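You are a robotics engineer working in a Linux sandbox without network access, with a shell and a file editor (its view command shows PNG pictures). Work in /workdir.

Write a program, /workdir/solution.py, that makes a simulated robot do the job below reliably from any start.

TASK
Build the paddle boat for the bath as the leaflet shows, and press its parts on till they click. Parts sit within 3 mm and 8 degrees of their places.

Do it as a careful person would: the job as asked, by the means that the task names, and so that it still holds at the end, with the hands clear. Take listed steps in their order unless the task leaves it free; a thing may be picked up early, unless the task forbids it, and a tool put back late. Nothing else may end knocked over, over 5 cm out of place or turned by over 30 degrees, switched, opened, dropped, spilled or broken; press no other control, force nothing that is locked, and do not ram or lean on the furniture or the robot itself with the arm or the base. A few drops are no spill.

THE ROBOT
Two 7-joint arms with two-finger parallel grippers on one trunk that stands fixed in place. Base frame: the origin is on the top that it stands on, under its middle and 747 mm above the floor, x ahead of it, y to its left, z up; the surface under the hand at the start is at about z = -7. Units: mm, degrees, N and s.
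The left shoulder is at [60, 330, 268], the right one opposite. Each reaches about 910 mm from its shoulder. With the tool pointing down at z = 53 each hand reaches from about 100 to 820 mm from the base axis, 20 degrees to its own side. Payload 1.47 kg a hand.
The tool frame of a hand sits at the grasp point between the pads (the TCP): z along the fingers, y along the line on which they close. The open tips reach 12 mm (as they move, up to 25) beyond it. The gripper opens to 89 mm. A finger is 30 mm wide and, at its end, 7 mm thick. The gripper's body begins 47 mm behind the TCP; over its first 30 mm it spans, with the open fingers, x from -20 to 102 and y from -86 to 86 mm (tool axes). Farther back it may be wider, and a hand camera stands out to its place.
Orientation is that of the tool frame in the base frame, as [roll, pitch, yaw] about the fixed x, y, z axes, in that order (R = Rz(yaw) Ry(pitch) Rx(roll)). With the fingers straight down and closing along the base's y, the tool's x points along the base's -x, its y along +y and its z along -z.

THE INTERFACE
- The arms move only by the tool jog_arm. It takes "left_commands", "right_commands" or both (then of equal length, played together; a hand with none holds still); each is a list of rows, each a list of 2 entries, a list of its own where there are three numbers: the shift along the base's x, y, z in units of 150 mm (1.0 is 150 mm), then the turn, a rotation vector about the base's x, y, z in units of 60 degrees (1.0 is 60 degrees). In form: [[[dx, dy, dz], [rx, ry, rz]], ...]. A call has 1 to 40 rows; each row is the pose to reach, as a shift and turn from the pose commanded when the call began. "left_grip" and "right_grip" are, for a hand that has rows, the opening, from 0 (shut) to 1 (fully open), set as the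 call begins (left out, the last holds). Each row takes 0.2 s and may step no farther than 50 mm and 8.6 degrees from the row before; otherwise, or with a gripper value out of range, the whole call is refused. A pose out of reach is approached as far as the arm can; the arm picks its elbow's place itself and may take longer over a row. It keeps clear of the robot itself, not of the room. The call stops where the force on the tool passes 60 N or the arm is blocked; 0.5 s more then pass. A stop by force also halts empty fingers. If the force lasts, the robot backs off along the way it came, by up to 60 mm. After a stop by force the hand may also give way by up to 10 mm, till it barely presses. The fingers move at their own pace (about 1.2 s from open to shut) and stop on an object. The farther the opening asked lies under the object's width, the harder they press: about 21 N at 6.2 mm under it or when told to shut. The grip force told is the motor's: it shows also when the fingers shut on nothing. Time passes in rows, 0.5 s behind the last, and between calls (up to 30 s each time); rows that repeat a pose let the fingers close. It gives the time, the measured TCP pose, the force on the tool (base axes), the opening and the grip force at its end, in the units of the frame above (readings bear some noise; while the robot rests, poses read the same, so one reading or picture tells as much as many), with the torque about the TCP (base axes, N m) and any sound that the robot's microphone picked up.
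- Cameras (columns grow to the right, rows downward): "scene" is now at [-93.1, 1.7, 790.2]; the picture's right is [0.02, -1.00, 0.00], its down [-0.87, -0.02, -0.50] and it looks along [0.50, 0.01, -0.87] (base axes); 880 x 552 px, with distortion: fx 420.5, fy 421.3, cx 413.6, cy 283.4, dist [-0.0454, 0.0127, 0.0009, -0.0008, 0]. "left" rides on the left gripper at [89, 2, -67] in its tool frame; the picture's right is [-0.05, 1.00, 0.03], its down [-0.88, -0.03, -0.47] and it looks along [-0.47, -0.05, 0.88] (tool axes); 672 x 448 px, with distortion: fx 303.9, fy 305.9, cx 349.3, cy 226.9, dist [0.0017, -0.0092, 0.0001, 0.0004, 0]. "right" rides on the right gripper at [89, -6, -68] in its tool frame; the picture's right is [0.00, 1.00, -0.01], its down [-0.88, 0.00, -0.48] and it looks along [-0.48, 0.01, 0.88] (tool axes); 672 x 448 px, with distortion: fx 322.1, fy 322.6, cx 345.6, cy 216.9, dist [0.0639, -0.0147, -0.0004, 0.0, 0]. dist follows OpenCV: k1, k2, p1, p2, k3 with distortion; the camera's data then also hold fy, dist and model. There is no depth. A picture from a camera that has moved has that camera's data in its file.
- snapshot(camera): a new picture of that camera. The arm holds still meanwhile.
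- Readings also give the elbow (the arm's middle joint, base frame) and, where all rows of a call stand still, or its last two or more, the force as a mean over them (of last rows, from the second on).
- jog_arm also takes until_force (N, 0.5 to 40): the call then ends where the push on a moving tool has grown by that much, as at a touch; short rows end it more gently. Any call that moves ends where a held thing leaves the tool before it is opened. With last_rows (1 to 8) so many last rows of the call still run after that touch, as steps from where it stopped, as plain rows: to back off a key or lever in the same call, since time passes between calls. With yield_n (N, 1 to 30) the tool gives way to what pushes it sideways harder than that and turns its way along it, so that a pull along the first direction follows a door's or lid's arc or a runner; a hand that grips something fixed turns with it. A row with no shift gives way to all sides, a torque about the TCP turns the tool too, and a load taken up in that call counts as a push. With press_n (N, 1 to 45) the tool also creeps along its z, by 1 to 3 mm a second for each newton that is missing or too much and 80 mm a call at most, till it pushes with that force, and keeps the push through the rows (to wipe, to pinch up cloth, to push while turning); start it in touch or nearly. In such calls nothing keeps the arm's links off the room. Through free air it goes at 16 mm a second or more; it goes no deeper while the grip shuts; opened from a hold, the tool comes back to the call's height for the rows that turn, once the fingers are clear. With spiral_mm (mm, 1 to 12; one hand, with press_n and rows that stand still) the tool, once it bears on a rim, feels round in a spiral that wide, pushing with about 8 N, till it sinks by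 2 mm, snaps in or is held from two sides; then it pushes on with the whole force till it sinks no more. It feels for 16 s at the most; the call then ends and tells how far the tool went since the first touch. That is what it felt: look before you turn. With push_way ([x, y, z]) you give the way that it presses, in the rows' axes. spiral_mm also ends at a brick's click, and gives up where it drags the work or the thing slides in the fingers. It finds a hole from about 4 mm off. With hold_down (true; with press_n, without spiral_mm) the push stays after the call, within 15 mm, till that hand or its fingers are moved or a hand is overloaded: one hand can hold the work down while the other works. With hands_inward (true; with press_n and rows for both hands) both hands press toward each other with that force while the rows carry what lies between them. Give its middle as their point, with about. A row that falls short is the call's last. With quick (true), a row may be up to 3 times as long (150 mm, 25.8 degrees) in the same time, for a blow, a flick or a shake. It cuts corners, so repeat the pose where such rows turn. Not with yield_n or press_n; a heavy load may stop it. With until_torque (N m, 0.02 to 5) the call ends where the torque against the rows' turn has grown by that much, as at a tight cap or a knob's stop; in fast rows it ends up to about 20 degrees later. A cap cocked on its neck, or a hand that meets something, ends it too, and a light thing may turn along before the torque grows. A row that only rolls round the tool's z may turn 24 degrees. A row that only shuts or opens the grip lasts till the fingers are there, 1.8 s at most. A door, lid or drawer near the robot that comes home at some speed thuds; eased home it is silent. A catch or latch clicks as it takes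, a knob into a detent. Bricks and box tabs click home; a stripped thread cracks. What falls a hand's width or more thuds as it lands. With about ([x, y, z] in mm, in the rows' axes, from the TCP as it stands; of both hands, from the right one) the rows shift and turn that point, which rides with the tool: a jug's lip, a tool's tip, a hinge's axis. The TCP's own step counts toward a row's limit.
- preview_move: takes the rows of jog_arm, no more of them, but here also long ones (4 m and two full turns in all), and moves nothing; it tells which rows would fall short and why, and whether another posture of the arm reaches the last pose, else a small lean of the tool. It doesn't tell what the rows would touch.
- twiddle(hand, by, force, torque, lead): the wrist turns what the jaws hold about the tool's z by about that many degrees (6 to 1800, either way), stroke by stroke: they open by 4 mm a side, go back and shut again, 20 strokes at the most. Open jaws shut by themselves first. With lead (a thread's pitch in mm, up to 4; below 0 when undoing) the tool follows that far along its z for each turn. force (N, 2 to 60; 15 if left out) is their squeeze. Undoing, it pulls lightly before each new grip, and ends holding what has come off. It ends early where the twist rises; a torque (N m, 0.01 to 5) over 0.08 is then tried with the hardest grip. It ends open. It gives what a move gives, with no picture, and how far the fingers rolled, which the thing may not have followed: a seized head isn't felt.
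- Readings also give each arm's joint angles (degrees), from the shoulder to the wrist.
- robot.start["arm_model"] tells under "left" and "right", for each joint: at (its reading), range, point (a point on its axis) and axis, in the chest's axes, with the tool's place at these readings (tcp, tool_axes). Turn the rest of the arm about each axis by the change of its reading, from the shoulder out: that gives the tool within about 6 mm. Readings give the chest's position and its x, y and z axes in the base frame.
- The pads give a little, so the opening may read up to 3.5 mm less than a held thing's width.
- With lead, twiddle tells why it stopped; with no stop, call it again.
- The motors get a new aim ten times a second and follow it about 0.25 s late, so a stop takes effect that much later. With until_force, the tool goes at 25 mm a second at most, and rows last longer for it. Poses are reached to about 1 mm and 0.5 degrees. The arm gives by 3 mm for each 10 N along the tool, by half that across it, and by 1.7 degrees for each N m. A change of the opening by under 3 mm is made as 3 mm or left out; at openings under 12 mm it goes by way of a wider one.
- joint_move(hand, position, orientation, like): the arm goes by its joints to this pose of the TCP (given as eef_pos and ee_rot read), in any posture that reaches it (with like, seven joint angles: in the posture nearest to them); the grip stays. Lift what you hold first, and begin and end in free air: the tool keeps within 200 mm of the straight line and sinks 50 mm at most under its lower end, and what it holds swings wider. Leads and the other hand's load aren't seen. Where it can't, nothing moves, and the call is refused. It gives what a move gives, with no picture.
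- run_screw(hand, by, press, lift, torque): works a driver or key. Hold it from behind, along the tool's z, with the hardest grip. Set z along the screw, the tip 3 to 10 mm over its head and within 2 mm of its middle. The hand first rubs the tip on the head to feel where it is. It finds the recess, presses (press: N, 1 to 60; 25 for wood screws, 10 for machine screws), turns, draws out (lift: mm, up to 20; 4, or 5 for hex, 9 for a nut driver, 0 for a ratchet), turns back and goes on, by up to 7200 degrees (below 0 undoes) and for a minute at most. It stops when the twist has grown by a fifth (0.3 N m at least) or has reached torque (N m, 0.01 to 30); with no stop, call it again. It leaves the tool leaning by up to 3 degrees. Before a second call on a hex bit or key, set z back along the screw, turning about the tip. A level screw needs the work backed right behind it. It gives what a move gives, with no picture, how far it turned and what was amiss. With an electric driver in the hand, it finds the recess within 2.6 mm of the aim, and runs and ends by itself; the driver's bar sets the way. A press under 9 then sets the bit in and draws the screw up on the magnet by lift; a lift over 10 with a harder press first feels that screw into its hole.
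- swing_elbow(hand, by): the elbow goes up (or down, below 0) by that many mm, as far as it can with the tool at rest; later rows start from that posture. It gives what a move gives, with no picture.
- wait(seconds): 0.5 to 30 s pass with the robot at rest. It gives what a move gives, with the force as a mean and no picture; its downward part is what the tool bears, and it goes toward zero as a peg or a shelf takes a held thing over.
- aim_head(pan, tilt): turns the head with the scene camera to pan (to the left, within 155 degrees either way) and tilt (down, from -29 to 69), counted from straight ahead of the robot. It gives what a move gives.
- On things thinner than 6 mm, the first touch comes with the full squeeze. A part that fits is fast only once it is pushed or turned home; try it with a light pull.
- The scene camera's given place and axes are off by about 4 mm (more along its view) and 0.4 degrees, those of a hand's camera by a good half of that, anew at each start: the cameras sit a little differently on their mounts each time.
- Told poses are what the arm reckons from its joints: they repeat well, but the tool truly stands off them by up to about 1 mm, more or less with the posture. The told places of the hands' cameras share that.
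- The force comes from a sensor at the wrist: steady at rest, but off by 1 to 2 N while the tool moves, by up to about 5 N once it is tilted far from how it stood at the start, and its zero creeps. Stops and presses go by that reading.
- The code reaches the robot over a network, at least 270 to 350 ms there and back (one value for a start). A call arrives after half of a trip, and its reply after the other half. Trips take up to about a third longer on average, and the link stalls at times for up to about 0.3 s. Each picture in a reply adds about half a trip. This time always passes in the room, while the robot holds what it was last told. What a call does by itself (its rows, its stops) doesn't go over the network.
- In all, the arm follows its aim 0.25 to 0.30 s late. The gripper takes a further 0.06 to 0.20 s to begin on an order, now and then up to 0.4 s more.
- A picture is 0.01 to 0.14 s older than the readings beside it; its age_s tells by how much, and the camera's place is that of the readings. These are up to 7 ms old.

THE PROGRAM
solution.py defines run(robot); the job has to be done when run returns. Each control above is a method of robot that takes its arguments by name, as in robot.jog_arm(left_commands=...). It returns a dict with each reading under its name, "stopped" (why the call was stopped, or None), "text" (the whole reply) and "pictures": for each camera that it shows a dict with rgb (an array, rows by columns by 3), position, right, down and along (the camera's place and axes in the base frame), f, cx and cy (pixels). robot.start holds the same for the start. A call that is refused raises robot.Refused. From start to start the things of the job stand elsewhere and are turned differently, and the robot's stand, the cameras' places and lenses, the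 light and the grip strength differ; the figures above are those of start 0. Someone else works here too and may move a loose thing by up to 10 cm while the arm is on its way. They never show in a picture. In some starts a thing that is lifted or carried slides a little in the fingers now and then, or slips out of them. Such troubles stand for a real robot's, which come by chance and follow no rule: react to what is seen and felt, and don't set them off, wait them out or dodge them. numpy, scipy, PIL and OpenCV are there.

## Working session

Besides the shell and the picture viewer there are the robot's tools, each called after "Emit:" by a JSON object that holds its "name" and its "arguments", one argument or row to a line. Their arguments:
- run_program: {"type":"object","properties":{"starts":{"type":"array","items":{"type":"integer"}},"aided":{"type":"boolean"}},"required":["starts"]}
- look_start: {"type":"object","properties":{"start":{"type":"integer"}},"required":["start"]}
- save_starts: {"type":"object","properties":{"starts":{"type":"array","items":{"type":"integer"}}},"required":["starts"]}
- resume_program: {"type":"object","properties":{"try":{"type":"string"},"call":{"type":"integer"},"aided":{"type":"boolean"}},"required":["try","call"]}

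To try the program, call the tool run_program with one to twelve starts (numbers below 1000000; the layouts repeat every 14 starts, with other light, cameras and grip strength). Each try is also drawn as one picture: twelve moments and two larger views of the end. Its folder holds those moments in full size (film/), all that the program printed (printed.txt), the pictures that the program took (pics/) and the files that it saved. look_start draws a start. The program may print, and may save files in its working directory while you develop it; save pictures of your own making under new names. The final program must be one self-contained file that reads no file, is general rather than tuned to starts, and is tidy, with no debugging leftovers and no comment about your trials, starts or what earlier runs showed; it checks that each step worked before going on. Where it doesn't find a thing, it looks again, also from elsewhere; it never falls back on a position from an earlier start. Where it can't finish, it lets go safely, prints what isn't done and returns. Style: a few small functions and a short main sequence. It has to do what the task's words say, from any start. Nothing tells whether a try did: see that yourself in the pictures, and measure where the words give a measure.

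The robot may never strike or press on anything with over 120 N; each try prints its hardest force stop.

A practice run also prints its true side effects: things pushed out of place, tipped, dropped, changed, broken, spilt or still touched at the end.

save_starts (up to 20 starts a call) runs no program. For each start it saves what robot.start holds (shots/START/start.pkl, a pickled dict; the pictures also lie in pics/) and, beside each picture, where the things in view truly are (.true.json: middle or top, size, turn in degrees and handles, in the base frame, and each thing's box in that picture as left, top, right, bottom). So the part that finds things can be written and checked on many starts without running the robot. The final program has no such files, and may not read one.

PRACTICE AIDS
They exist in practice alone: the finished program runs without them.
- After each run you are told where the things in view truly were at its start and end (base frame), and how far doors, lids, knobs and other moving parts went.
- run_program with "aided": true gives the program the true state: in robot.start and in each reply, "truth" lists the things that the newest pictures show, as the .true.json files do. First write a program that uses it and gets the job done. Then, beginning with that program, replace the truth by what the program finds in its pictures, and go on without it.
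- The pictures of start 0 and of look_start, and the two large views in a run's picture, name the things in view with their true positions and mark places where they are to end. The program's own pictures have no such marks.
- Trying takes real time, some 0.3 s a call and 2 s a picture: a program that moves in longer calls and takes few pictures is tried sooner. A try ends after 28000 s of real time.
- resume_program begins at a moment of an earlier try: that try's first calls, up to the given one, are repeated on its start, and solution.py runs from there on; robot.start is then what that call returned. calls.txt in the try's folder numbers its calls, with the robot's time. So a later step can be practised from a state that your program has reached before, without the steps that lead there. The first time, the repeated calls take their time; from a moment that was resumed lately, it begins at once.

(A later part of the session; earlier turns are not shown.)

```bash
cd /workdir && cat src/g_*.py src/h_*.py src/i_*.py
```

```text
# ---------------------------------------------------------------- the robot

class Hand:
    """One arm with its gripper and camera. The readings are shared with the other hand."""

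    def __init__(self, robot, name, readings):
        self.robot, self.name, self.readings = robot, name, readings
        chest = pose(readings["chest position"])
        chest[:3, :3] = np.transpose(readings["chest axes"])
        self.arm = Arm(readings["arm_model"][name], chest)
        self.told_mount = self.mount = inverse(self.tool) @ View(readings["pictures"][name]).camera
        self.tint, self.clicked = BOARD_TINT, False
        self.other = self.held = self.grasp = None

    def read(self, what):
        return np.array(self.readings[f"{self.name}_{what}"], float)

    @property
    def tool(self):
        return pose(self.read("eef_pos"), Rotation.from_euler("xyz", self.read("ee_rot"), True).as_rotvec(True))

    @property
    def posture(self):
        return self.read("joint angles")

    @property
    def width(self):
        return float(self.read("gripper_width"))

    @property
    def force(self):
        return self.read("wrist_force")

    def call(self, control, **arguments):
        try:
            reply = getattr(self.robot, control)(**arguments)
        except self.robot.Refused as refusal:
            raise Failed(str(refusal)) from refusal
        self.readings.update(reply)
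        for sound in str(reply.get("heard")).split(", "):
            self.clicked = {"snap": True, "pop": False}.get(sound, self.clicked)
        return reply["stopped"]

    def jog(self, shift=(0, 0, 0), turn=(0, 0, 0), step=25, opening=None, **options):
        """A straight move from the commanded pose, by so many mm a row."""
        count = int(np.clip(np.ceil(max(norm(shift) / step, norm(turn) / 6)), 1, 40))
        whole = np.array([np.divide(shift, 150), np.divide(turn, 60)])
        options[f"{self.name}_commands"] = [(whole * (k + 1) / count).tolist() for k in range(count)]
        if opening is not None:
            options[f"{self.name}_grip"] = float(np.clip(opening / FULL_OPENING, 0, 1))
        return self.call("jog_arm", **options)

    def glide(self, target, **options):
        return self.jog(*between(self.tool, target), **options)

    def swing(self, posture):
        """A move by the joints or, if that is refused, along the same way in straight pieces."""
        tools = self.arm.forward(np.linspace(self.posture, posture, 7)[1:])[0]
        angles = Rotation.from_matrix(tools[-1, :3, :3]).as_euler("xyz", True)
        try:
            stopped = self.call("joint_move", hand=self.name, position=tools[-1, :3, 3].tolist(),
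                                orientation=angles.tolist(), like=posture.tolist())
        except Failed:
            stopped = any(self.glide(tool) or max(apart(self.tool, tool)) > 15 for tool in tools)
        if stopped:
            raise Failed(f"the {self.name} arm is held up")

    def picture(self):
        view = View(self.robot.snapshot(camera=self.name)["pictures"][self.name])
        view.hand, view.tool = self, view.camera @ inverse(self.told_mount)
        own, other = (hand_boxes(hand.width, hand.width) + [[-1], [1]] for hand in (self, self.other))
        balls = np.r_[self.arm.balls(self.posture, 0)[0, :9], self.other.arm.balls(self.other.posture, 0)[0, :-7]]
        view.fingers = apply(view.tool, box_corners(own[:3]))
        view.robot = [*view.fingers, *apply(self.other.tool, box_corners(other)),
                      *(ball[:3] + ball[3] * unit(grid(*[[-1, 0, 1]] * 3)) for ball in balls)]
        return self.develop(view)

    def develop(self, view):
        """Applies what is known of the camera to one of its views, and leaves the robot out of it."""
        view.camera = view.tool @ self.mount
        view.cover(view.robot)
        classify(view, self.tint)
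        return view

    def calibrate(self, views):
        """Learns where the camera really sits from the open fingers, which stay sharp in a blend of views."""
        blend = copy.copy(views[0])
        blend.camera, blend.lab = self.told_mount, np.mean([view.lab for view in views], axis=0)
        blend.cover([grid([-18, 18], [-70, 70], [-42, -24])])
        fits = [fit([blend], OPEN_FINGERS, pose(shift), (4, 4, 4, 0, 0, 0, 0), spans=(12, 8, 5, 3, 2, 2),
                    silhouette=True) for shift in grid([-3, 3], [-4, 0, 4], [-3, 3])]
        at, share = max(fits, key=lambda pair: pair[1])
        if share > 0.5:
            self.mount = inverse(at) @ self.told_mount


# ---------------------------------------------------------------- what stands where

UNSEEN_HEIGHT = 240
POST = [(0, 0, z, 58 if z < 60 else 46) for z in range(0, 850, 20)] + [(45, 0, 85, 40), (45, 0, 110, 40)]


class Part:
    def __init__(self, name, step=None):
        self.name, self.step, self.kind = name, step, KINDS[name]
        self.shape, self.at, self.mounted = Shape(SOLIDS[name]), None, False

    @property
    def middle(self):
        return apply(self.at, self.shape.middle)

    def imagined(self, at):
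        twin = copy.copy(self)
        twin.at = at
        return twin


class Bench:
    """The hands and all that is known of the things on the table."""

    def __init__(self, robot):
        readings = dict(robot.start)
        self.robot, self.hands = robot, [Hand(robot, name, readings) for name in HANDS]
        self.hands[0].other, self.hands[1].other = self.hands[::-1]
        self.parts = [Part("hull")] + [Part(step.name, step) for step in STEPS]
        self.hull, self.scale = self.parts[0], 1.0
        self.board = self.leaflet = None
        self.random, self.restless = np.random.default_rng(0), 0

    def seat(self, part):
        return self.hull.at @ pose(np.multiply(part.step.place, self.scale))

    def joined(self):
        return [part for part in self.parts if part.mounted and not part.step.drop]

    def boat(self):
        """The hull with all that has clicked onto it, as one part."""
        boat = self.hull.imagined(self.hull.at)
        fitted = [moved(solid, part.step.place) for part in self.joined() for solid in SOLIDS[part.name]]
        boat.shape = Shape(SOLIDS["hull"] + fitted, self.scale)
        return boat

    def move_boat(self, at):
        """Notes a new pose for the hull and what is on it; one that is scaled resizes the kit."""
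        growth = norm(at[:3, 0])
        at = at @ np.diag([1 / growth] * 3 + [1])
        self.scale *= growth
        for part in self.parts:
            if abs(growth - 1) > 1e-6:
                part.shape = Shape(SOLIDS[part.name], self.scale)
            if part.mounted:
                part.at = at @ inverse(self.hull.at) @ part.at
        self.hull.at = at

    def placed(self, without=()):
        return [part for part in self.parts if part.at is not None and part not in without]

    def loose(self):
        return [part for part in self.placed([self.hull]) if not part.mounted]

    def things(self, without=()):
        """Shapes and poses of all that may hide something."""
        leaflet = [] if self.leaflet is None else [(LEAFLET, self.leaflet)]
        return [(part.shape, part.at) for part in self.placed(without)] + leaflet

    def inside_board(self, points):
        """How far some points lie within the board's edges."""
        return (BOARD_SIZE[:2] / 2 - np.abs(apply(inverse(self.board), points)[..., :2])).min(-1)

    def ground(self, points, margin=0):
        return self.board[2, 3] - BOARD_SIZE[2] * (self.inside_board(points) < -margin)

    def grounded(self, shape, at):
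        """A pose raised or lowered onto the board or the table, if the shape nearly rests on one."""
        lowest, middle = apply(at, shape.corners)[:, 2].min(), apply(at, shape.middle)
        rise = min((self.ground(middle, margin) - lowest for margin in (-10, 10)), key=abs)
        return pose(UP * rise * (rise > -4)) @ at

    def likelihood(self, places):
        """How likely a loose part is to lie at some places: near the board and not in or behind something."""
        along, behind, _ = apply(inverse(self.leaflet), places).T
        free = (behind < 10) | (np.abs(along) > 215)
        for base in [np.zeros(3)] + [hand.arm.shoulder for hand in self.hands]:
            free &= np.abs(places - base)[:, :2].max(1) > (75 if base.any() else 60)
        for part in self.placed():
            free &= ~part.shape.holds(apply(inverse(part.at), places), 4)
        return free * np.exp(np.minimum(self.inside_board(places), 0) / 250)

    def taken(self, part, at):
        """Whether a part in some pose would be inside another one."""
        return any(shape.holds(apply(inverse(there) @ at, part.shape.skin)).mean() > 0.3
                   for shape, there in self.things([part]))

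    def obstacles(self, without=()):
        """Points with radii that cover the parts, the leaflet, the table past the board and the head's post."""
        points = [np.insert(apply(part.at, part.shape.skin[::16]), 3, 0, 1) for part in self.placed(without)]
        if self.leaflet is not None:
            sheet = grid(np.linspace(-210, 210, 29), np.linspace(0, 300, 21), [-9])
            stand = grid(np.linspace(-200, 200, 15), range(30, 190, 25), [-8])
            clutter = apply(self.leaflet, grid(range(510, 720, 50), range(-440, 70, 50), [20]))
            clutter = clutter[cdist(clutter, [part.middle for part in self.placed()]).min(1) > 85]
            points += [np.c_[apply(self.leaflet @ pose(turn=(60, 0, 0)), sheet), 15 + sheet[:, 1] / 15],
                       np.insert(apply(self.leaflet, stand), 3, 22, 1), np.insert(clutter, 3, 40, 1)]
        return np.concatenate([POST, *points])


class Space:
    """What one arm has to keep clear of: for its hand, maps of heights that are widened by some margins."""

    CORNER, SIZE, MARGINS = np.array([-300, -1000]), (1400, 2000), (0, 1, 2, 3, 5, 12)

    def __init__(self, bench, hand, other_posture, without=()):
        self.arm, self.floor = hand.arm, UNSEEN_HEIGHT + 40 if bench.leaflet is None else 50
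        self.balls, self.other_arm = bench.obstacles(without), hand.other.arm.balls(other_posture, hand.other.width)[0]
        self.column = self.arm.balls(hand.posture, 0)[0, :4]
        self.feet = np.array([(*(each.arm.shoulder - 200 * UP), 81) for each in bench.hands])
        heights = self.height_map(bench, np.r_[self.balls, self.column, self.other_arm[:4]], without)
        self.maps = [cv2.dilate(heights, cv2.getStructuringElement(cv2.MORPH_ELLIPSE, (2 * margin + 1,) * 2))
                     for margin in self.MARGINS]

    def cells(self, x, y):
        return tuple(np.int32(np.clip(v - low + 0.5, 0, size - 1)) for v, low, size in
                     zip((x, y), np.float32(self.CORNER), self.SIZE))

    def height_map(self, bench, balls, without):
        heights = np.zeros(self.SIZE, np.float32)
        if bench.board is not None:
            corners = apply(bench.board, (BOARD_SIZE / 2 + 3) * [(1, 1, 0), (1, -1, 0), (-1, -1, 0), (-1, 1, 0)])
            heights += bench.board[2, 3] - BOARD_SIZE[2]
            cv2.fillConvexPoly(heights, np.c_[self.cells(*corners.T[:2])[::-1]], bench.board[2, 3])
        for x, y, z, radius in sorted(balls[balls[:, 3] > 0], key=lambda ball: ball[2] + ball[3]):
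            cv2.circle(heights, self.cells(x, y)[::-1], int(radius), z + radius, -1)
        for part in bench.placed(without):
            x, y, z = np.float32(apply(part.at, part.shape.dust)).T
            np.maximum.at(heights, self.cells(x, y), z)
        return heights

    def hand_gaps(self, tools, points, levels=slice(None)):
        """For each tool pose, how high some points of the hand stay above each of some maps."""
        gaps, points = [], np.float32(np.insert(points, 3, 1, 1).T)
        for some in np.array_split(np.float32(tools), len(tools) // 200 + 1):
            rows, columns = self.cells(some[:, 0] @ points, some[:, 1] @ points)
            cells, z = rows * self.SIZE[1] + columns, some[:, 2] @ points
            gaps.append([(z - heights.take(cells)).min(1) for heights in self.maps[levels]])
        return np.hstack(gaps).T

    def link_gaps(self, postures, width):
        """For each posture, how far the links stay from things and the table, and the arm from the robot."""
        def gap(a, b):
            return (cdist(a[:, :3], b[:, :3]) - a[:, 3:] - b[:, 3]).min()

        return np.array([(gap(own[:-7], self.balls), (own[:-7, 2] - own[:-7, 3]).min(),
                          gap(own, self.other_arm), gap(own[-7:-4], self.column), gap(own[-2:], self.feet))
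                         for own in self.arm.balls(postures, width)[:, 6:]]).reshape(-1, 5)

    def leeway(self, postures, width, load=()):
        """By how much a hand with its load and the links exceed the distances that they keep on their way."""
        tools, points = self.arm.forward(postures)[0], np.array([*box_points(hand_boxes(width, width)), *load])
        return np.c_[self.hand_gaps(tools, points, slice(1, None, 2)) - 15, self.link_gaps(postures, width) - 12,
                     (tools[:, 2, :3] @ points.T).min(1) + tools[:, 2, 3] - self.floor]


# ---------------------------------------------------------------- getting about

PARKED = np.array([-40.0, -30, 0, 130, 0, 60, 0])
JOINT_SWEEP = np.array([1, 1, 0.6, 0.8, 0.45, 0.45, 0.2])
LONGEST_SWING = [60] * 6 + [170]
DOWN = pose(turn=(0, 180, 0))


def least(options):
    """Of some tuples that begin with a cost, the one that costs least."""
    return min(options, key=lambda option: option[0])


def cheapest(costs, extra, batch):
    """The index with about the least sum of its cost and of an extra cost that is dear to compute, and that sum."""
    best, lowest, order = 0, np.inf, np.argsort(costs)
    for k, start in enumerate(range(0, len(order), batch)):
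        some = order[start:start + batch]
        some = some[costs[some] < lowest * 0.98 ** k]
        if not len(some):
            break
        totals = costs[some] + extra(some)
        if totals.min() < lowest:
            best, lowest = some[totals.argmin()], totals.min()
    return best, lowest


def route(bench, hand, goal, near=80):
    """Postures that lead to a goal, each in a straight line of the joints from the last and clear of all.

    Near either end, the way may be as tight as it is at that end.
    """
    arm, space = hand.arm, Space(bench, hand, hand.other.posture)
    load = apply(inverse(hand.grasp), hand.held.shape.skin) if hand.held else ()
    swivel = (goal - hand.posture) * np.eye(7)[0]
    ends = np.array([hand.posture, goal, (hand.posture + goal) / 2, hand.posture + swivel, goal - swivel])
    raised = [arm.solve(pose(UP * z) @ arm.forward(ends)[0], ends)[0] for z in (40, 110, 210, 320)]
    folded = np.where([1, 0, 0, 0, 0, 0, 1], ends, PARKED)
    stops = np.r_[ends, np.clip(np.concatenate([*raised, folded]), arm.low, arm.high)]
    at_ends, places = space.leeway(ends[:2], hand.width, load), arm.forward(ends[:2])[0][:, :3, 3]

    def shortfall(a, b):
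        way = np.linspace(stops[a], stops[b], int(np.abs((stops[a] - stops[b]) * JOINT_SWEEP).max()) + 3)
        near_end = cdist(arm.forward(way)[0][:, :3, 3], places) < near
        return ((near_end[..., None] * (at_ends - 3)).min(1, initial=0) - space.leeway(way, hand.width, load)).max()

    lengths, checked = cdist(stops * JOINT_SWEEP, stops * JOINT_SWEEP) + 25, set()
    while (before := dijkstra(lengths, indices=0, return_predecessors=True)[1])[1] >= 0:
        path = [1]
        while path[0]:
            path.insert(0, before[path[0]])
        legs = set(itertools.pairwise(path)) - checked
        if not legs:
            return stops[path]
        checked |= legs
        for leg in legs:
            short = shortfall(*leg)
            lengths[leg] = (lengths[leg] + 1000 * (short > 0)) * (short < 9)
    if near > 200:
        raise Failed(f"no free way for the {hand.name} arm")
    return route(bench, hand, goal, 3 * near)


def travel(bench, hand, goal):
    if np.abs(goal - hand.posture).max() < 0.5:
        return
    for start, stop in itertools.pairwise(route(bench, hand, goal)):
        for posture in np.linspace(start, stop, int(np.max(np.abs(stop - start) / LONGEST_SWING)) + 2)[1:]:
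            hand.swing(posture)


def park(bench, hand):
    if np.abs(hand.posture - PARKED).max() > 10:
        travel(bench, hand, PARKED)


def viewpoint(bench, hand, point, distance, unlike):
    """The best posture from which a hand's camera sees a point, and its cost."""
    yaw, tilt, farther = grid(range(0, 360, 20), [-10, 8, 28, 48, 66], [1, 1.3, 1.8]).T
    tools = np.array([pose(point) @ yawed(a) @ DOWN @ pose(turn=(0, t, 0)) @
                      pose(-apply(hand.mount, UP * distance * k)) for a, t, k in zip(yaw, tilt, farther)])
    postures, miss = hand.arm.solve(tools)
    cameras = tools @ hand.mount
    costs = ((tilt - 28) / 14) ** 2 + 50 * (farther - 1) + hand.arm.strain(postures)
    costs += 0.15 * norm((postures - hand.posture) * JOINT_SWEEP, axis=1)
    for eye in unlike:
        costs += 40 * np.exp(-(norm(unit(point - eye) - cameras[:, :3, 2], axis=1) / 0.4) ** 2)
    clear = (Space(bench, hand, PARKED).leeway(postures, hand.width) > 10).all(1)
    screens = [(shape, at) for shape, at in bench.things() if norm(apply(at, shape.middle) - point) > 20]
    best, cost = cheapest(np.where((miss < 1) & clear, costs, np.inf),
                          lambda some: [30 * hidden(eye, point[None], screens)[0] for eye in cameras[some, :3, 3]], 8)
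    return cost, hand, postures[best]


def look_at(bench, point, distance, hands=None, unlike=()):
    """A picture of a point, by the hand that gets there best, and from another side than some eyes."""
    cost, hand, posture = least(viewpoint(bench, hand, point, distance, unlike) for hand in hands or bench.hands)
    if cost == np.inf:
        raise Failed("no place to look from")
    park(bench, hand.other)
    travel(bench, hand, posture)
    return hand.picture()


def look_round(bench, point, distance, count):
    views = []
    for _ in range(count):
        views.append(look_at(bench, point, distance, unlike=[view.eye for view in views]))
    return views
```

```bash
cd /workdir && cat src/j_*.py src/k_*.py
```

```text
# ---------------------------------------------------------------- the first look round

def fit_boat(bench, views, doubt=(4, 4, 0, 0, 0, 3, 0), focus=None):
    """Corrects the boat's pose, and the kit's size if that is in doubt; tells whether the boat is there."""
    shape, others = bench.boat().shape, bench.things([bench.hull, *bench.joined()])
    at, share = max((fit(views, shape, bench.hull.at, doubt, others, spans=(*wider, 12, 8, 5, 3, 2, 2), focus=focus)
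                     for wider in ((), (26, 18))), key=lambda pair: pair[1])
    if share > 0.4:
        bench.move_boat(at)
    return share > 0.4


def find_boat(bench, views, size_doubt):
    """Searches some views for the boat and gives its pose."""
    boat, found = bench.boat(), []
    places, clarity = blobs(views, bench.hull.shape, 30)
    for place in places[np.argsort(-clarity)[:3]]:
        near = best_views(views, place, boat.shape.radius, [], 4)
        found += [refine(near, boat.shape, at, [], (8, 8, 4, 0, 0, 5, size_doubt), spans=(14, 10, 7, 5, 3, 2))
                  for at in near and guesses(near, boat, UPRIGHT, place, [3])]
    match = best_match(found)
    if match.share < 0.25:
        raise Failed("the hull is not to be seen")
    return match.at


def find_board(bench, views):
    """The board is the patch of its colour that comes nearest to its size."""
    level, boxes = bench.hull.at[2, 3], []
    shown = plan_view(views, [view.colours[BOARD] for view in views], level)
    for cutoff in (0.3, 0.45, 0.6, 0.75):
        labels = ndimage.label(ndimage.binary_opening(shown > cutoff, np.ones((4, 4))))[0]
        large = np.flatnonzero(np.bincount(labels.ravel())[1:] > 4000) + 1
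        boxes += [cv2.minAreaRect(np.float32(grid(MAP_X, MAP_Y)[labels.ravel() == k])) for k in large]
    misfit = [np.abs(np.sort(size)[::-1] - BOARD_SIZE[:2]).max() for _, size, _ in boxes]
    if min(misfit, default=np.inf) > 60:
        raise Failed("the board is not to be seen")
    middle, size, angle = boxes[np.argmin(misfit)]
    stretch = np.diag([*(np.sort(size)[::-1] + 2) / BOARD_SIZE[:2], 1, 1])
    bench.board = pose((*middle, level)) @ yawed(angle + 90 * (size[0] < size[1])) @ stretch


def find_leaflet(bench, views):
    """The leaflet leans back from one of the board's long edges; its print tells which."""
    def printed(at):
        points = apply(at, LEAFLET.skin[::8])
        seen = [(view, view.project(points)[0]) for view in views]
        return np.concatenate([view.read(view.edges.max(0), px[view.shows(px)]) for view, px in seen] + [[0]]).mean()

    at = max((levelled(bench.board) @ yawed(side) @ pose((0, 188, -1.5)) for side in (0, 180)), key=printed)
    fits = [fit(views, LEAFLET, at @ pose(shift), (15, 8, 1, 0, 0, 2, 3),
                spans=(16, 12, 8, 5, 3, 2), frame=at, silhouette=True)
            for shift in grid([-16, 0, 16], [-10, 0, 10], [0])]
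    fitted, share = max(fits, key=lambda pair: pair[1])
    bench.leaflet = fitted if share > 0.3 else at


def overview(bench):
    """Pictures from high above the whole table; leaves both hands parked."""
    views = []
    for hand in bench.hands:
        hand.jog(UP * max(330 - hand.tool[2, 3], 0), opening=FULL_OPENING)
    park(bench, bench.hands[1])
    for hand in bench.hands:
        for swivel, wrist in ((62, 60), (30, 60), (22, 30), (-2, 60), (-40, 60)):
            travel(bench, hand, np.r_[swivel, PARKED[1:5], wrist, 0])
            views.append(hand.picture())
    return views


def learn_cameras(bench, views):
    """Finds each camera's true place and its colour cast."""
    for hand in bench.hands:
        hand.calibrate([view for view in views if view.hand is hand])
    bench.move_boat(find_boat(bench, [view.hand.develop(view) for view in views], 4))
    for hand in bench.hands:
        hand.tint = board_tint([view for view in views if view.hand is hand], bench.hull.at[:3, 3])
    for view in views:
        view.hand.develop(view)


def sweep(bench, distance):
    """Closer pictures of the board and of the table round it, by both hands."""
    points, views = apply(bench.board, grid([-300, -100, 100, 300], [-130, 130], [0])), []
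    for hand, point in itertools.product(bench.hands, sorted(points, key=lambda p: p[1])):
        if norm(point - hand.arm.shoulder) < 880:
            with suppress(Failed):
                views.append(look_at(bench, point, distance, [hand]))
    return views


def measure_hull(bench, views):
    """Close views of the hull give the kit's size and the board's height."""
    if not fit_boat(bench, views, (4, 4, 4, 0, 0, 3, 3)):
        raise Failed("the hull is not where it was")
    bench.board[2, 3] += bench.hull.at[2, 3] - bench.ground(bench.hull.at[:3, 3], 20)


def match_near(bench, views, part, place):
    """The way in which a part is likeliest to be lying near a place."""
    def plausible(at):
        return not bench.taken(part, at) and best_views(near, apply(at, part.shape.middle), part.shape.radius, others)

    others = bench.things([part])
    near, best = best_views(views, place, part.shape.radius, others), NO_MATCH
    levels = np.unique([bench.ground(place, margin) for margin in (-30, 30)])
    for rests, lead in ((part.kind.rests, 0), (part.kind.rare, 0.06)):
        found = [refine(near, part.shape, at, others, (5, 5, 3, 9, 9, 9, 0), spans=(8, 6, 4, 3, 2, 2))
                 for at in near and guesses(near, part, rests, place, levels)]
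        best = best_match([best] + [match for match in found if match.share > best.share + lead and plausible(match.at)])
    return best


def find_parts(bench, views, enough):
    """Looks for the parts whose places aren't known, the large ones first."""
    for part in sorted(bench.parts, key=lambda part: -np.prod(np.ptp(part.shape.corners, axis=0))):
        if part.at is None:
            places, clarity = blobs(views, part.shape, bench.board[2, 3] + 14)
            chance, best = clarity * bench.likelihood(places), NO_MATCH
            for i in np.argsort(-chance)[:25]:
                if chance[i] and best.share < SURE:
                    best = best_match([best, match_near(bench, views, part, places[i])])
            part.at = best.at if best.share > enough else None


def sighting(bench, view, part):
    """The direction, in the tool's axes, in which a view shows a part's middle, if it does so clearly."""
    frame = pose(part.middle - view.eye) @ view.camera
    at, share = fit([view], part.shape, part.at, (5, 5, 0, 0, 0, 0, 0), bench.things([part]), frame=frame)
    return unit(apply(at, part.shape.middle) - view.eye) @ view.tool[:3, :3] if share > 0.55 else None


def tune_camera(bench, hand, views):
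    """Shifts and turns a camera on its mount till its lines of sight to each part meet in one point."""
    seen = [(k, view.tool, ray) for k, part in enumerate(bench.placed()) for view in views
            if view.hand is hand and view.shows(view.project(part.middle)[0])
            and (ray := sighting(bench, view, part)) is not None]
    if len(seen) < 20:
        return
    which, tools, rays = map(np.array, zip(*seen))
    same = which[:, None] == which

    def misses(x):
        change = pose(x[:3], x[3:])
        eyes, ways = (tools @ change @ hand.mount)[:, :3, 3:], (tools @ change)[:, :3, :3] @ rays[..., None]
        across = (np.eye(3) - ways * ways.transpose(0, 2, 1)) * -250 * ways[:, 2:] / eyes[:, 2:]
        meet = np.linalg.pinv(np.tensordot(same, across, 1), 1e-6) @ np.tensordot(same, across @ eyes, 1)
        return np.r_[(across @ (meet - eyes)).ravel(), 0.7 * x]

    x = least_squares(misses, np.zeros(6), loss="soft_l1", f_scale=0.5).x
    hand.mount = pose(x[:3], x[3:]) @ hand.mount
    for view in views:
        view.camera = view.tool @ view.hand.mount


def turn_to_beak(bench, views, duck, at):
    """A pose of the duck, turned about its axis so that the beak lies on the orange in some views."""
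    def shown(there):
        points, total = apply(there, BEAK[0][1:-1, ::2].reshape(-1, 3) * bench.scale), 0
        for view in views:
            orange = view.read(view.colours[ORANGE], view.project(points)[0]) / 255
            total += (orange - 0.08) @ ~hidden(view.eye, points, [(duck.shape, there)])
        return total

    return max((at @ yawed(angle) for angle in range(0, 360, 4)), key=shown)


def settle(bench, views, part):
    """Corrects a loose part's pose by the views that show it best, or forgets it if it isn't there."""
    others = bench.things([part])
    views = best_views(views, part.middle, part.shape.radius, others)
    match = refine(views, part.shape, part.at, others)
    if match.share < 0.6:
        askew = [refine(views, part.shape, part.at @ pose(UP * 3, (*tilt, 0)), others, spans=(10, 7, 5, 3, 2))
                 for tilt in 16 * circle(range(0, 360, 60))]
        match = best_match([match, match_near(bench, views, part, part.middle),
                            *(each for each in askew if each.share > match.share + 0.2)])
    if part.name == "duck":
        match = refine(views, part.shape, turn_to_beak(bench, views, part, match.at), others, spans=(3, 2, 2, 2))
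    if lean(match.at) < 10:
        upright = refine(views, part.shape, levelled(match.at), others, (2, 2, 2, 0, 0, 8, 0), spans=(4, 3, 2, 2))
        on_edge = abs(bench.inside_board(part.middle)) < part.shape.radius
        match = upright if upright.share > (0.9 if on_edge else 0.8) * match.share else match
    part.at = bench.grounded(part.shape, match.at) if match.share > 0.42 else None


def survey(bench):
    """Finds the board, the leaflet, the hull and the parts, and calibrates the cameras on them."""
    views = overview(bench)
    learn_cameras(bench, views)
    find_board(bench, views)
    find_leaflet(bench, views)
    views += sweep(bench, 300) + look_round(bench, bench.hull.middle, 215, 3)
    measure_hull(bench, views[-3:])
    find_parts(bench, views, 0.5)
    for hand in bench.hands:
        tune_camera(bench, hand, views)
    measure_hull(bench, views[-3:])
    for part in bench.loose():
        settle(bench, views, part)
    find_parts(bench, views, 0.47)


# ---------------------------------------------------------------- choosing a grasp

HOVER = 75
Stop = namedtuple("Stop", "cost tool above opening")
Plan = namedtuple("Plan", "cost hand width pick goal place")
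NO_PLAN = Plan(np.inf, *[None] * 5)


def pad_poses(hold, scale):
    """Tool poses that put the pads on a hold that closes along y, each with a cost for a poor contact."""
    points, reach = np.insert(hold.points * scale, 1, 0, 1), fingertip(hold.width * scale)
    for tilt, depth, aside in grid(range(-170, 181, 10), [4, 5, 6.5, 8, 10, 12.5, 16], [-11, -8.5, -4.5, 0, 4.5, 8.5, 11]):
        turned = pose(turn=(0, 180 + tilt, 0))
        x, _, z = (points @ turned[:3, :3]).T
        covered = z < z.min() + depth - 1.5
        middle = x[covered].mean() + aside
        covered &= np.abs(x - middle) < 13
        if covered.any():
            cost = hold.cost + 40 / (norm(np.ptp(points[covered], axis=0)) + 4) + 50 / depth + 0.4 * abs(aside)
            yield turned @ pose((middle, 0, z.min() + depth - reach)), cost


def fits_in_hand(shape, grip, width):
    """Whether nothing of a gripped shape sticks into the fingers, the palm or the camera."""
    x, y, z = ((shape.edge[::len(shape.edge) // 400 + 1] - grip[:3, 3]) @ grip[:3, :3]).T
    in_finger = (np.abs(x) < 18.5) & (np.abs(np.abs(y) - width / 2 - 5) < 4) & (z < fingertip(width) + 2.5)
    return not np.any(in_finger | ((x > -48) & (z < -44)))


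def grasps(bench, part, hold, goal):
    """Tool poses in a part's frame that grip it from above or aslant, with their costs."""
    level = np.cross(part.at[2, :3] + goal[2, :3], UP)
    first = np.degrees(np.arctan2(level[1], level[0])) if norm(level) > 0.14 else 0
    pads, costs = map(np.array, zip(*pad_poses(hold, bench.scale)))
    frame = pose(hold.frame[:3, 3] * (bench.scale - 1)) @ hold.frame
    grips = np.concatenate([yawed(way - 90) @ frame @ pads @ yawed(flip) for flip in (0, 180)
                            for way in (first + np.arange(0, 180, 15) if hold.way is None else [hold.way])])
    tools = part.at @ grips
    costs = np.resize(costs, len(grips)) + (lean(-tools) / 25) ** 2 + (lean(-tools) / 50) ** 8
    costs += 2 * bench.restless * np.sin((tools[:, :3, :3] * bench.random.normal(size=(3, 3))).sum((1, 2))) ** 2
    keep = (lean(-tools) < 76) & (np.abs(tools[:, 2, 1]) < hold.slope)
    keep[keep] = [fits_in_hand(part.shape, grip, hold.width * bench.scale) for grip in grips[keep]]
    return grips[keep], costs[keep]


def visits(space, tools, width, spare=(7, 16)):
    """What it costs to come straight down to each of some tool poses, the postures above, and the openings."""
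    openings, costs = np.minimum(np.add(width, spare), FULL_OPENING), np.full((len(tools), 2), np.inf)
    hands = [box_points(hand_boxes(width, opening)) for opening in openings]
    free = np.flatnonzero(space.hand_gaps(tools, hands[0], slice(1))[:, 0] > -0.5)
    for k, points in enumerate(hands):
        gaps = np.maximum(space.hand_gaps(tools[free], points), 0)
        costs[free, k] = np.exp(-gaps / 1.3) @ [20, 20, 10, 5, 3, 3] + 5 * (k == 0)
    above, arm_costs = np.zeros((len(tools), 7)), np.full(len(tools), np.inf)
    for swivel in (0, -45, 45):
        if len(free):
            below, miss = space.arm.solve(tools[free], swivel=swivel)
            above[free], miss_above = space.arm.solve(pose(UP * HOVER) @ space.arm.drawn_back(tools[free]), below)
            room, reached = np.zeros(len(free)), np.maximum(miss, miss_above) < 1
            room[reached] = np.hstack([space.link_gaps(some[reached], width) for some in (below, above[free])]).min(1)
            arm_costs[free] = np.where(room > 5, space.arm.strain(below) + 60 * np.exp(-room / 8), np.inf)
            free = free[reached & (room <= 5)]
    return Stop(costs.min(1) + arm_costs, tools, above, openings[costs.argmin(1)])


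def plan_with(bench, hand, part, hold, goals, goal_costs, upright):
    """The best way to take a part by some hold to one of some poses, with the tool about so many degrees upright."""
    grips, costs = grasps(bench, part, hold, goals[0])
    if not len(grips):
        return NO_PLAN
    space, width = Space(bench, hand, PARKED, [part]), hold.width * bench.scale
    picks = visits(space, part.at @ grips, width)
    slant = np.degrees(np.arccos(np.clip(-grips[:, :3, 2] @ goals[:, 2, :3].T, -1, 1)))
    pairs = (costs + picks.cost)[:, None] + goal_costs + (slant / upright) ** 2
    corners = np.insert(box_corners(hand_boxes(width, width)).reshape(-1, 3), 3, 1, 1)
    lowest = np.array([(goal[2] @ grips @ corners.T).min(1) for goal in goals]).T
    pairs[(slant > min(5.2 * upright, 76)) | (lowest < bench.board[2, 3])] = np.inf
    best, cost = cheapest(pairs.ravel(), lambda some: visits(
        space, goals[some % len(goals)] @ grips[some // len(goals)], width).cost, 1000)
    if cost == np.inf:
        return NO_PLAN
    i, k = divmod(best, len(goals))
    place = visits(space, goals[k] @ grips[[i]], width)
    return Plan(cost, hand, width, Stop(*(v[i] for v in picks)), goals[k], Stop(*(v[0] for v in place)))


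def best_plan(bench, part, goals, goal_costs=0, upright=25, hands=None):
    best = NO_PLAN
    for hold, hand in itertools.product(part.kind.holds, hands or bench.hands):
        if hold.cost < best.cost and norm((part.middle - hand.arm.shoulder)[:2]) < 950:
            best = least([best, plan_with(bench, hand, part, hold, np.array(goals), goal_costs, upright)])
    return best


def awkward(hand, points):
    """A cost for points that are too near to an arm, or too far from this one, to reach straight down."""
    reach, gap = (norm((points - each.arm.shoulder)[..., :2], axis=-1) for each in (hand, hand.other))
    return (np.maximum([(330 - reach) / 20, (reach - 570) / 30, (240 - gap) / 6], 0) ** 2).sum(0)


def fitters(bench, part, site):
    """The hands that may fit a part: for a clip, only the one at the stern, as the other holds the bow."""
    return [bench.hands[int(site[1, 0] > 0)]] if part.name == "clip" else bench.hands


def plan_fitting(bench, part, upright):
    seat, middle = bench.seat(part) @ pose(UP * part.step.drop), part.shape.middle
    goals = [seat @ yawed(yaw) @ pose(middle, (0, spin, 0)) @ pose(-middle)
             for yaw in range(0, 360, part.kind.turn or 15)
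             for spin in (range(-40, 41, 10) if part.name == "wheel" else [0])]
    return best_plan(bench, part, goals, 0, upright, fitters(bench, part, bench.hull.at))


def spread_out(spots, costs, count):
    """The indices of the cheapest few spots that lie well apart."""
    for _ in range(count):
        yield (i := np.argmin(costs))
        costs = np.where(norm(spots - spots[i], axis=1) < 70, np.inf, costs)


def free_poses(bench, part, site, ways):
    """Poses in which a part, turned in some ways, rests on free spots beside the hull's site, and their costs."""
    work_room = apply(site, grid(range(-150, 151, 20), range(-70, 71, 20), [0]))
    things = cKDTree(np.r_[bench.obstacles([part])[:, :2], work_room[:, :2]])

    def badness(points):
        reach = [awkward(hand, points) + awkward(hand, apply(site, part.step.place))
                 for hand in fitters(bench, part, site)]
        return np.min(reach, 0) + 150 * np.exp((min(part.shape.radius, 30) - things.query(points[..., :2])[0]) / 15)

    spots = apply(bench.board, grid(range(-300, 301, 15), range(-135, 136, 15), [0]))
    costs = badness(spots) + norm(spots - part.middle, axis=1) / 100
    chosen = {i for hand in bench.hands for i in spread_out(spots, costs + awkward(hand, spots), 4)}
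    poses, costs = zip(*((resting(part.shape, yawed(yaw) @ turned, spots[i]), costs[i])
                         for i in chosen for turned in ways for yaw in range(0, 360, 30)))
    return np.array(poses), costs + badness(np.array([apply(at, UP * 80) for at in poses])) / 2


def plan_staging(bench, part, site, urge=100):
    """A way to stand a part on a free spot or, if that costs more than urge, to lay it where it is handier.

    The flag is laid with its pennant up, so that the fingers can get at its tube.
    """
    standing, costs = free_poses(bench, part, site, [pose()])
    plan, upright = best_plan(bench, part, standing, costs), part.imagined(standing[costs.argmin()])
    if plan.cost < urge or lean(part.at) < 50:
        return plan
    on_side = [pose(turn=(0, 90, 0)) @ yawed(roll) for roll in range(0, 360, 90)]
    ways = on_side if lean(part.at) > 135 else [part.at] + on_side[:part.name == "flag"]
    lying, costs = free_poses(bench, part, site, ways)
    handy = best_plan(bench, upright, lying, costs).goal
    costs += [urge - 10 if np.array_equal(at, handy) else urge + 50 for at in lying]
    costs += 100 * (part.name == "flag") * (1 + lying[:, 2, 0])
    return least([plan, best_plan(bench, part, lying, costs)])


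def hull_sites(bench):
    """Level poses on the board where one hand reaches the bow and the other the stern, with their costs."""
    sites = np.array([pose(spot) @ yawed(side + yaw) for side in (-90, 90) for yaw in range(-45, 46, 15)
                      for spot in apply(bench.board, grid(range(-300, 301, 20), range(-130, 131, 20), [0]))])

    def at_sites(points):
        return np.einsum("nij,kj->nki", sites[:, :3, :3], points * bench.scale) + sites[:, None, :3, 3]

    sites = sites[bench.inside_board(at_sites(grid([-68, 112], [-30, 30], [0]))).min(1) > 10]
    ends = at_sites(grid([-113, 103], [0], [0]))
    left, right = (awkward(hand, ends) for hand in bench.hands)
    costs = (left + right[:, ::-1]).min(1) + 0.2 * (left + right).sum(1) + 8 * sites[:, 0, 0] ** 2
    costs += 20 * np.exp((apply(inverse(bench.leaflet), ends)[..., 1].max(1) + 70) / 25)
    costs += 20 * np.exp((200 - norm(ends, axis=2).min(1)) / 25)
    costs += np.array([apart(site, bench.hull.at) for site in sites]) @ [1 / 200, 1 / 90]
    return sites, costs


def crowding(bench, part, sites):
    """How far a part reaches into the room that the hands need round the hull at some sites."""
    local = (inverse(sites) @ np.r_[part.middle, 1])[..., :2]
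    return part.shape.radius + 40 - norm(np.maximum(np.abs(local) - np.multiply([118, 40], bench.scale), 0), axis=-1)


def choose_site(bench):
    """The best site for the hull, counting the parts that would have to make way."""
    sites, costs = hull_sites(bench)
    parts = bench.loose()
    blocking = np.array([crowding(bench, part, sites) > 0 for part in parts])
    clearing = functools.cache(lambda k: best_plan(bench, parts[k], [parts[k].at]).cost / 20)
    best, cost = cheapest(costs + 5 * blocking.sum(0),
                          lambda some: [sum(map(clearing, np.flatnonzero(blocking[:, i]))) for i in some], 5)
    if cost == np.inf:
        raise Failed("no room to build the boat")
    return sites[best]
```

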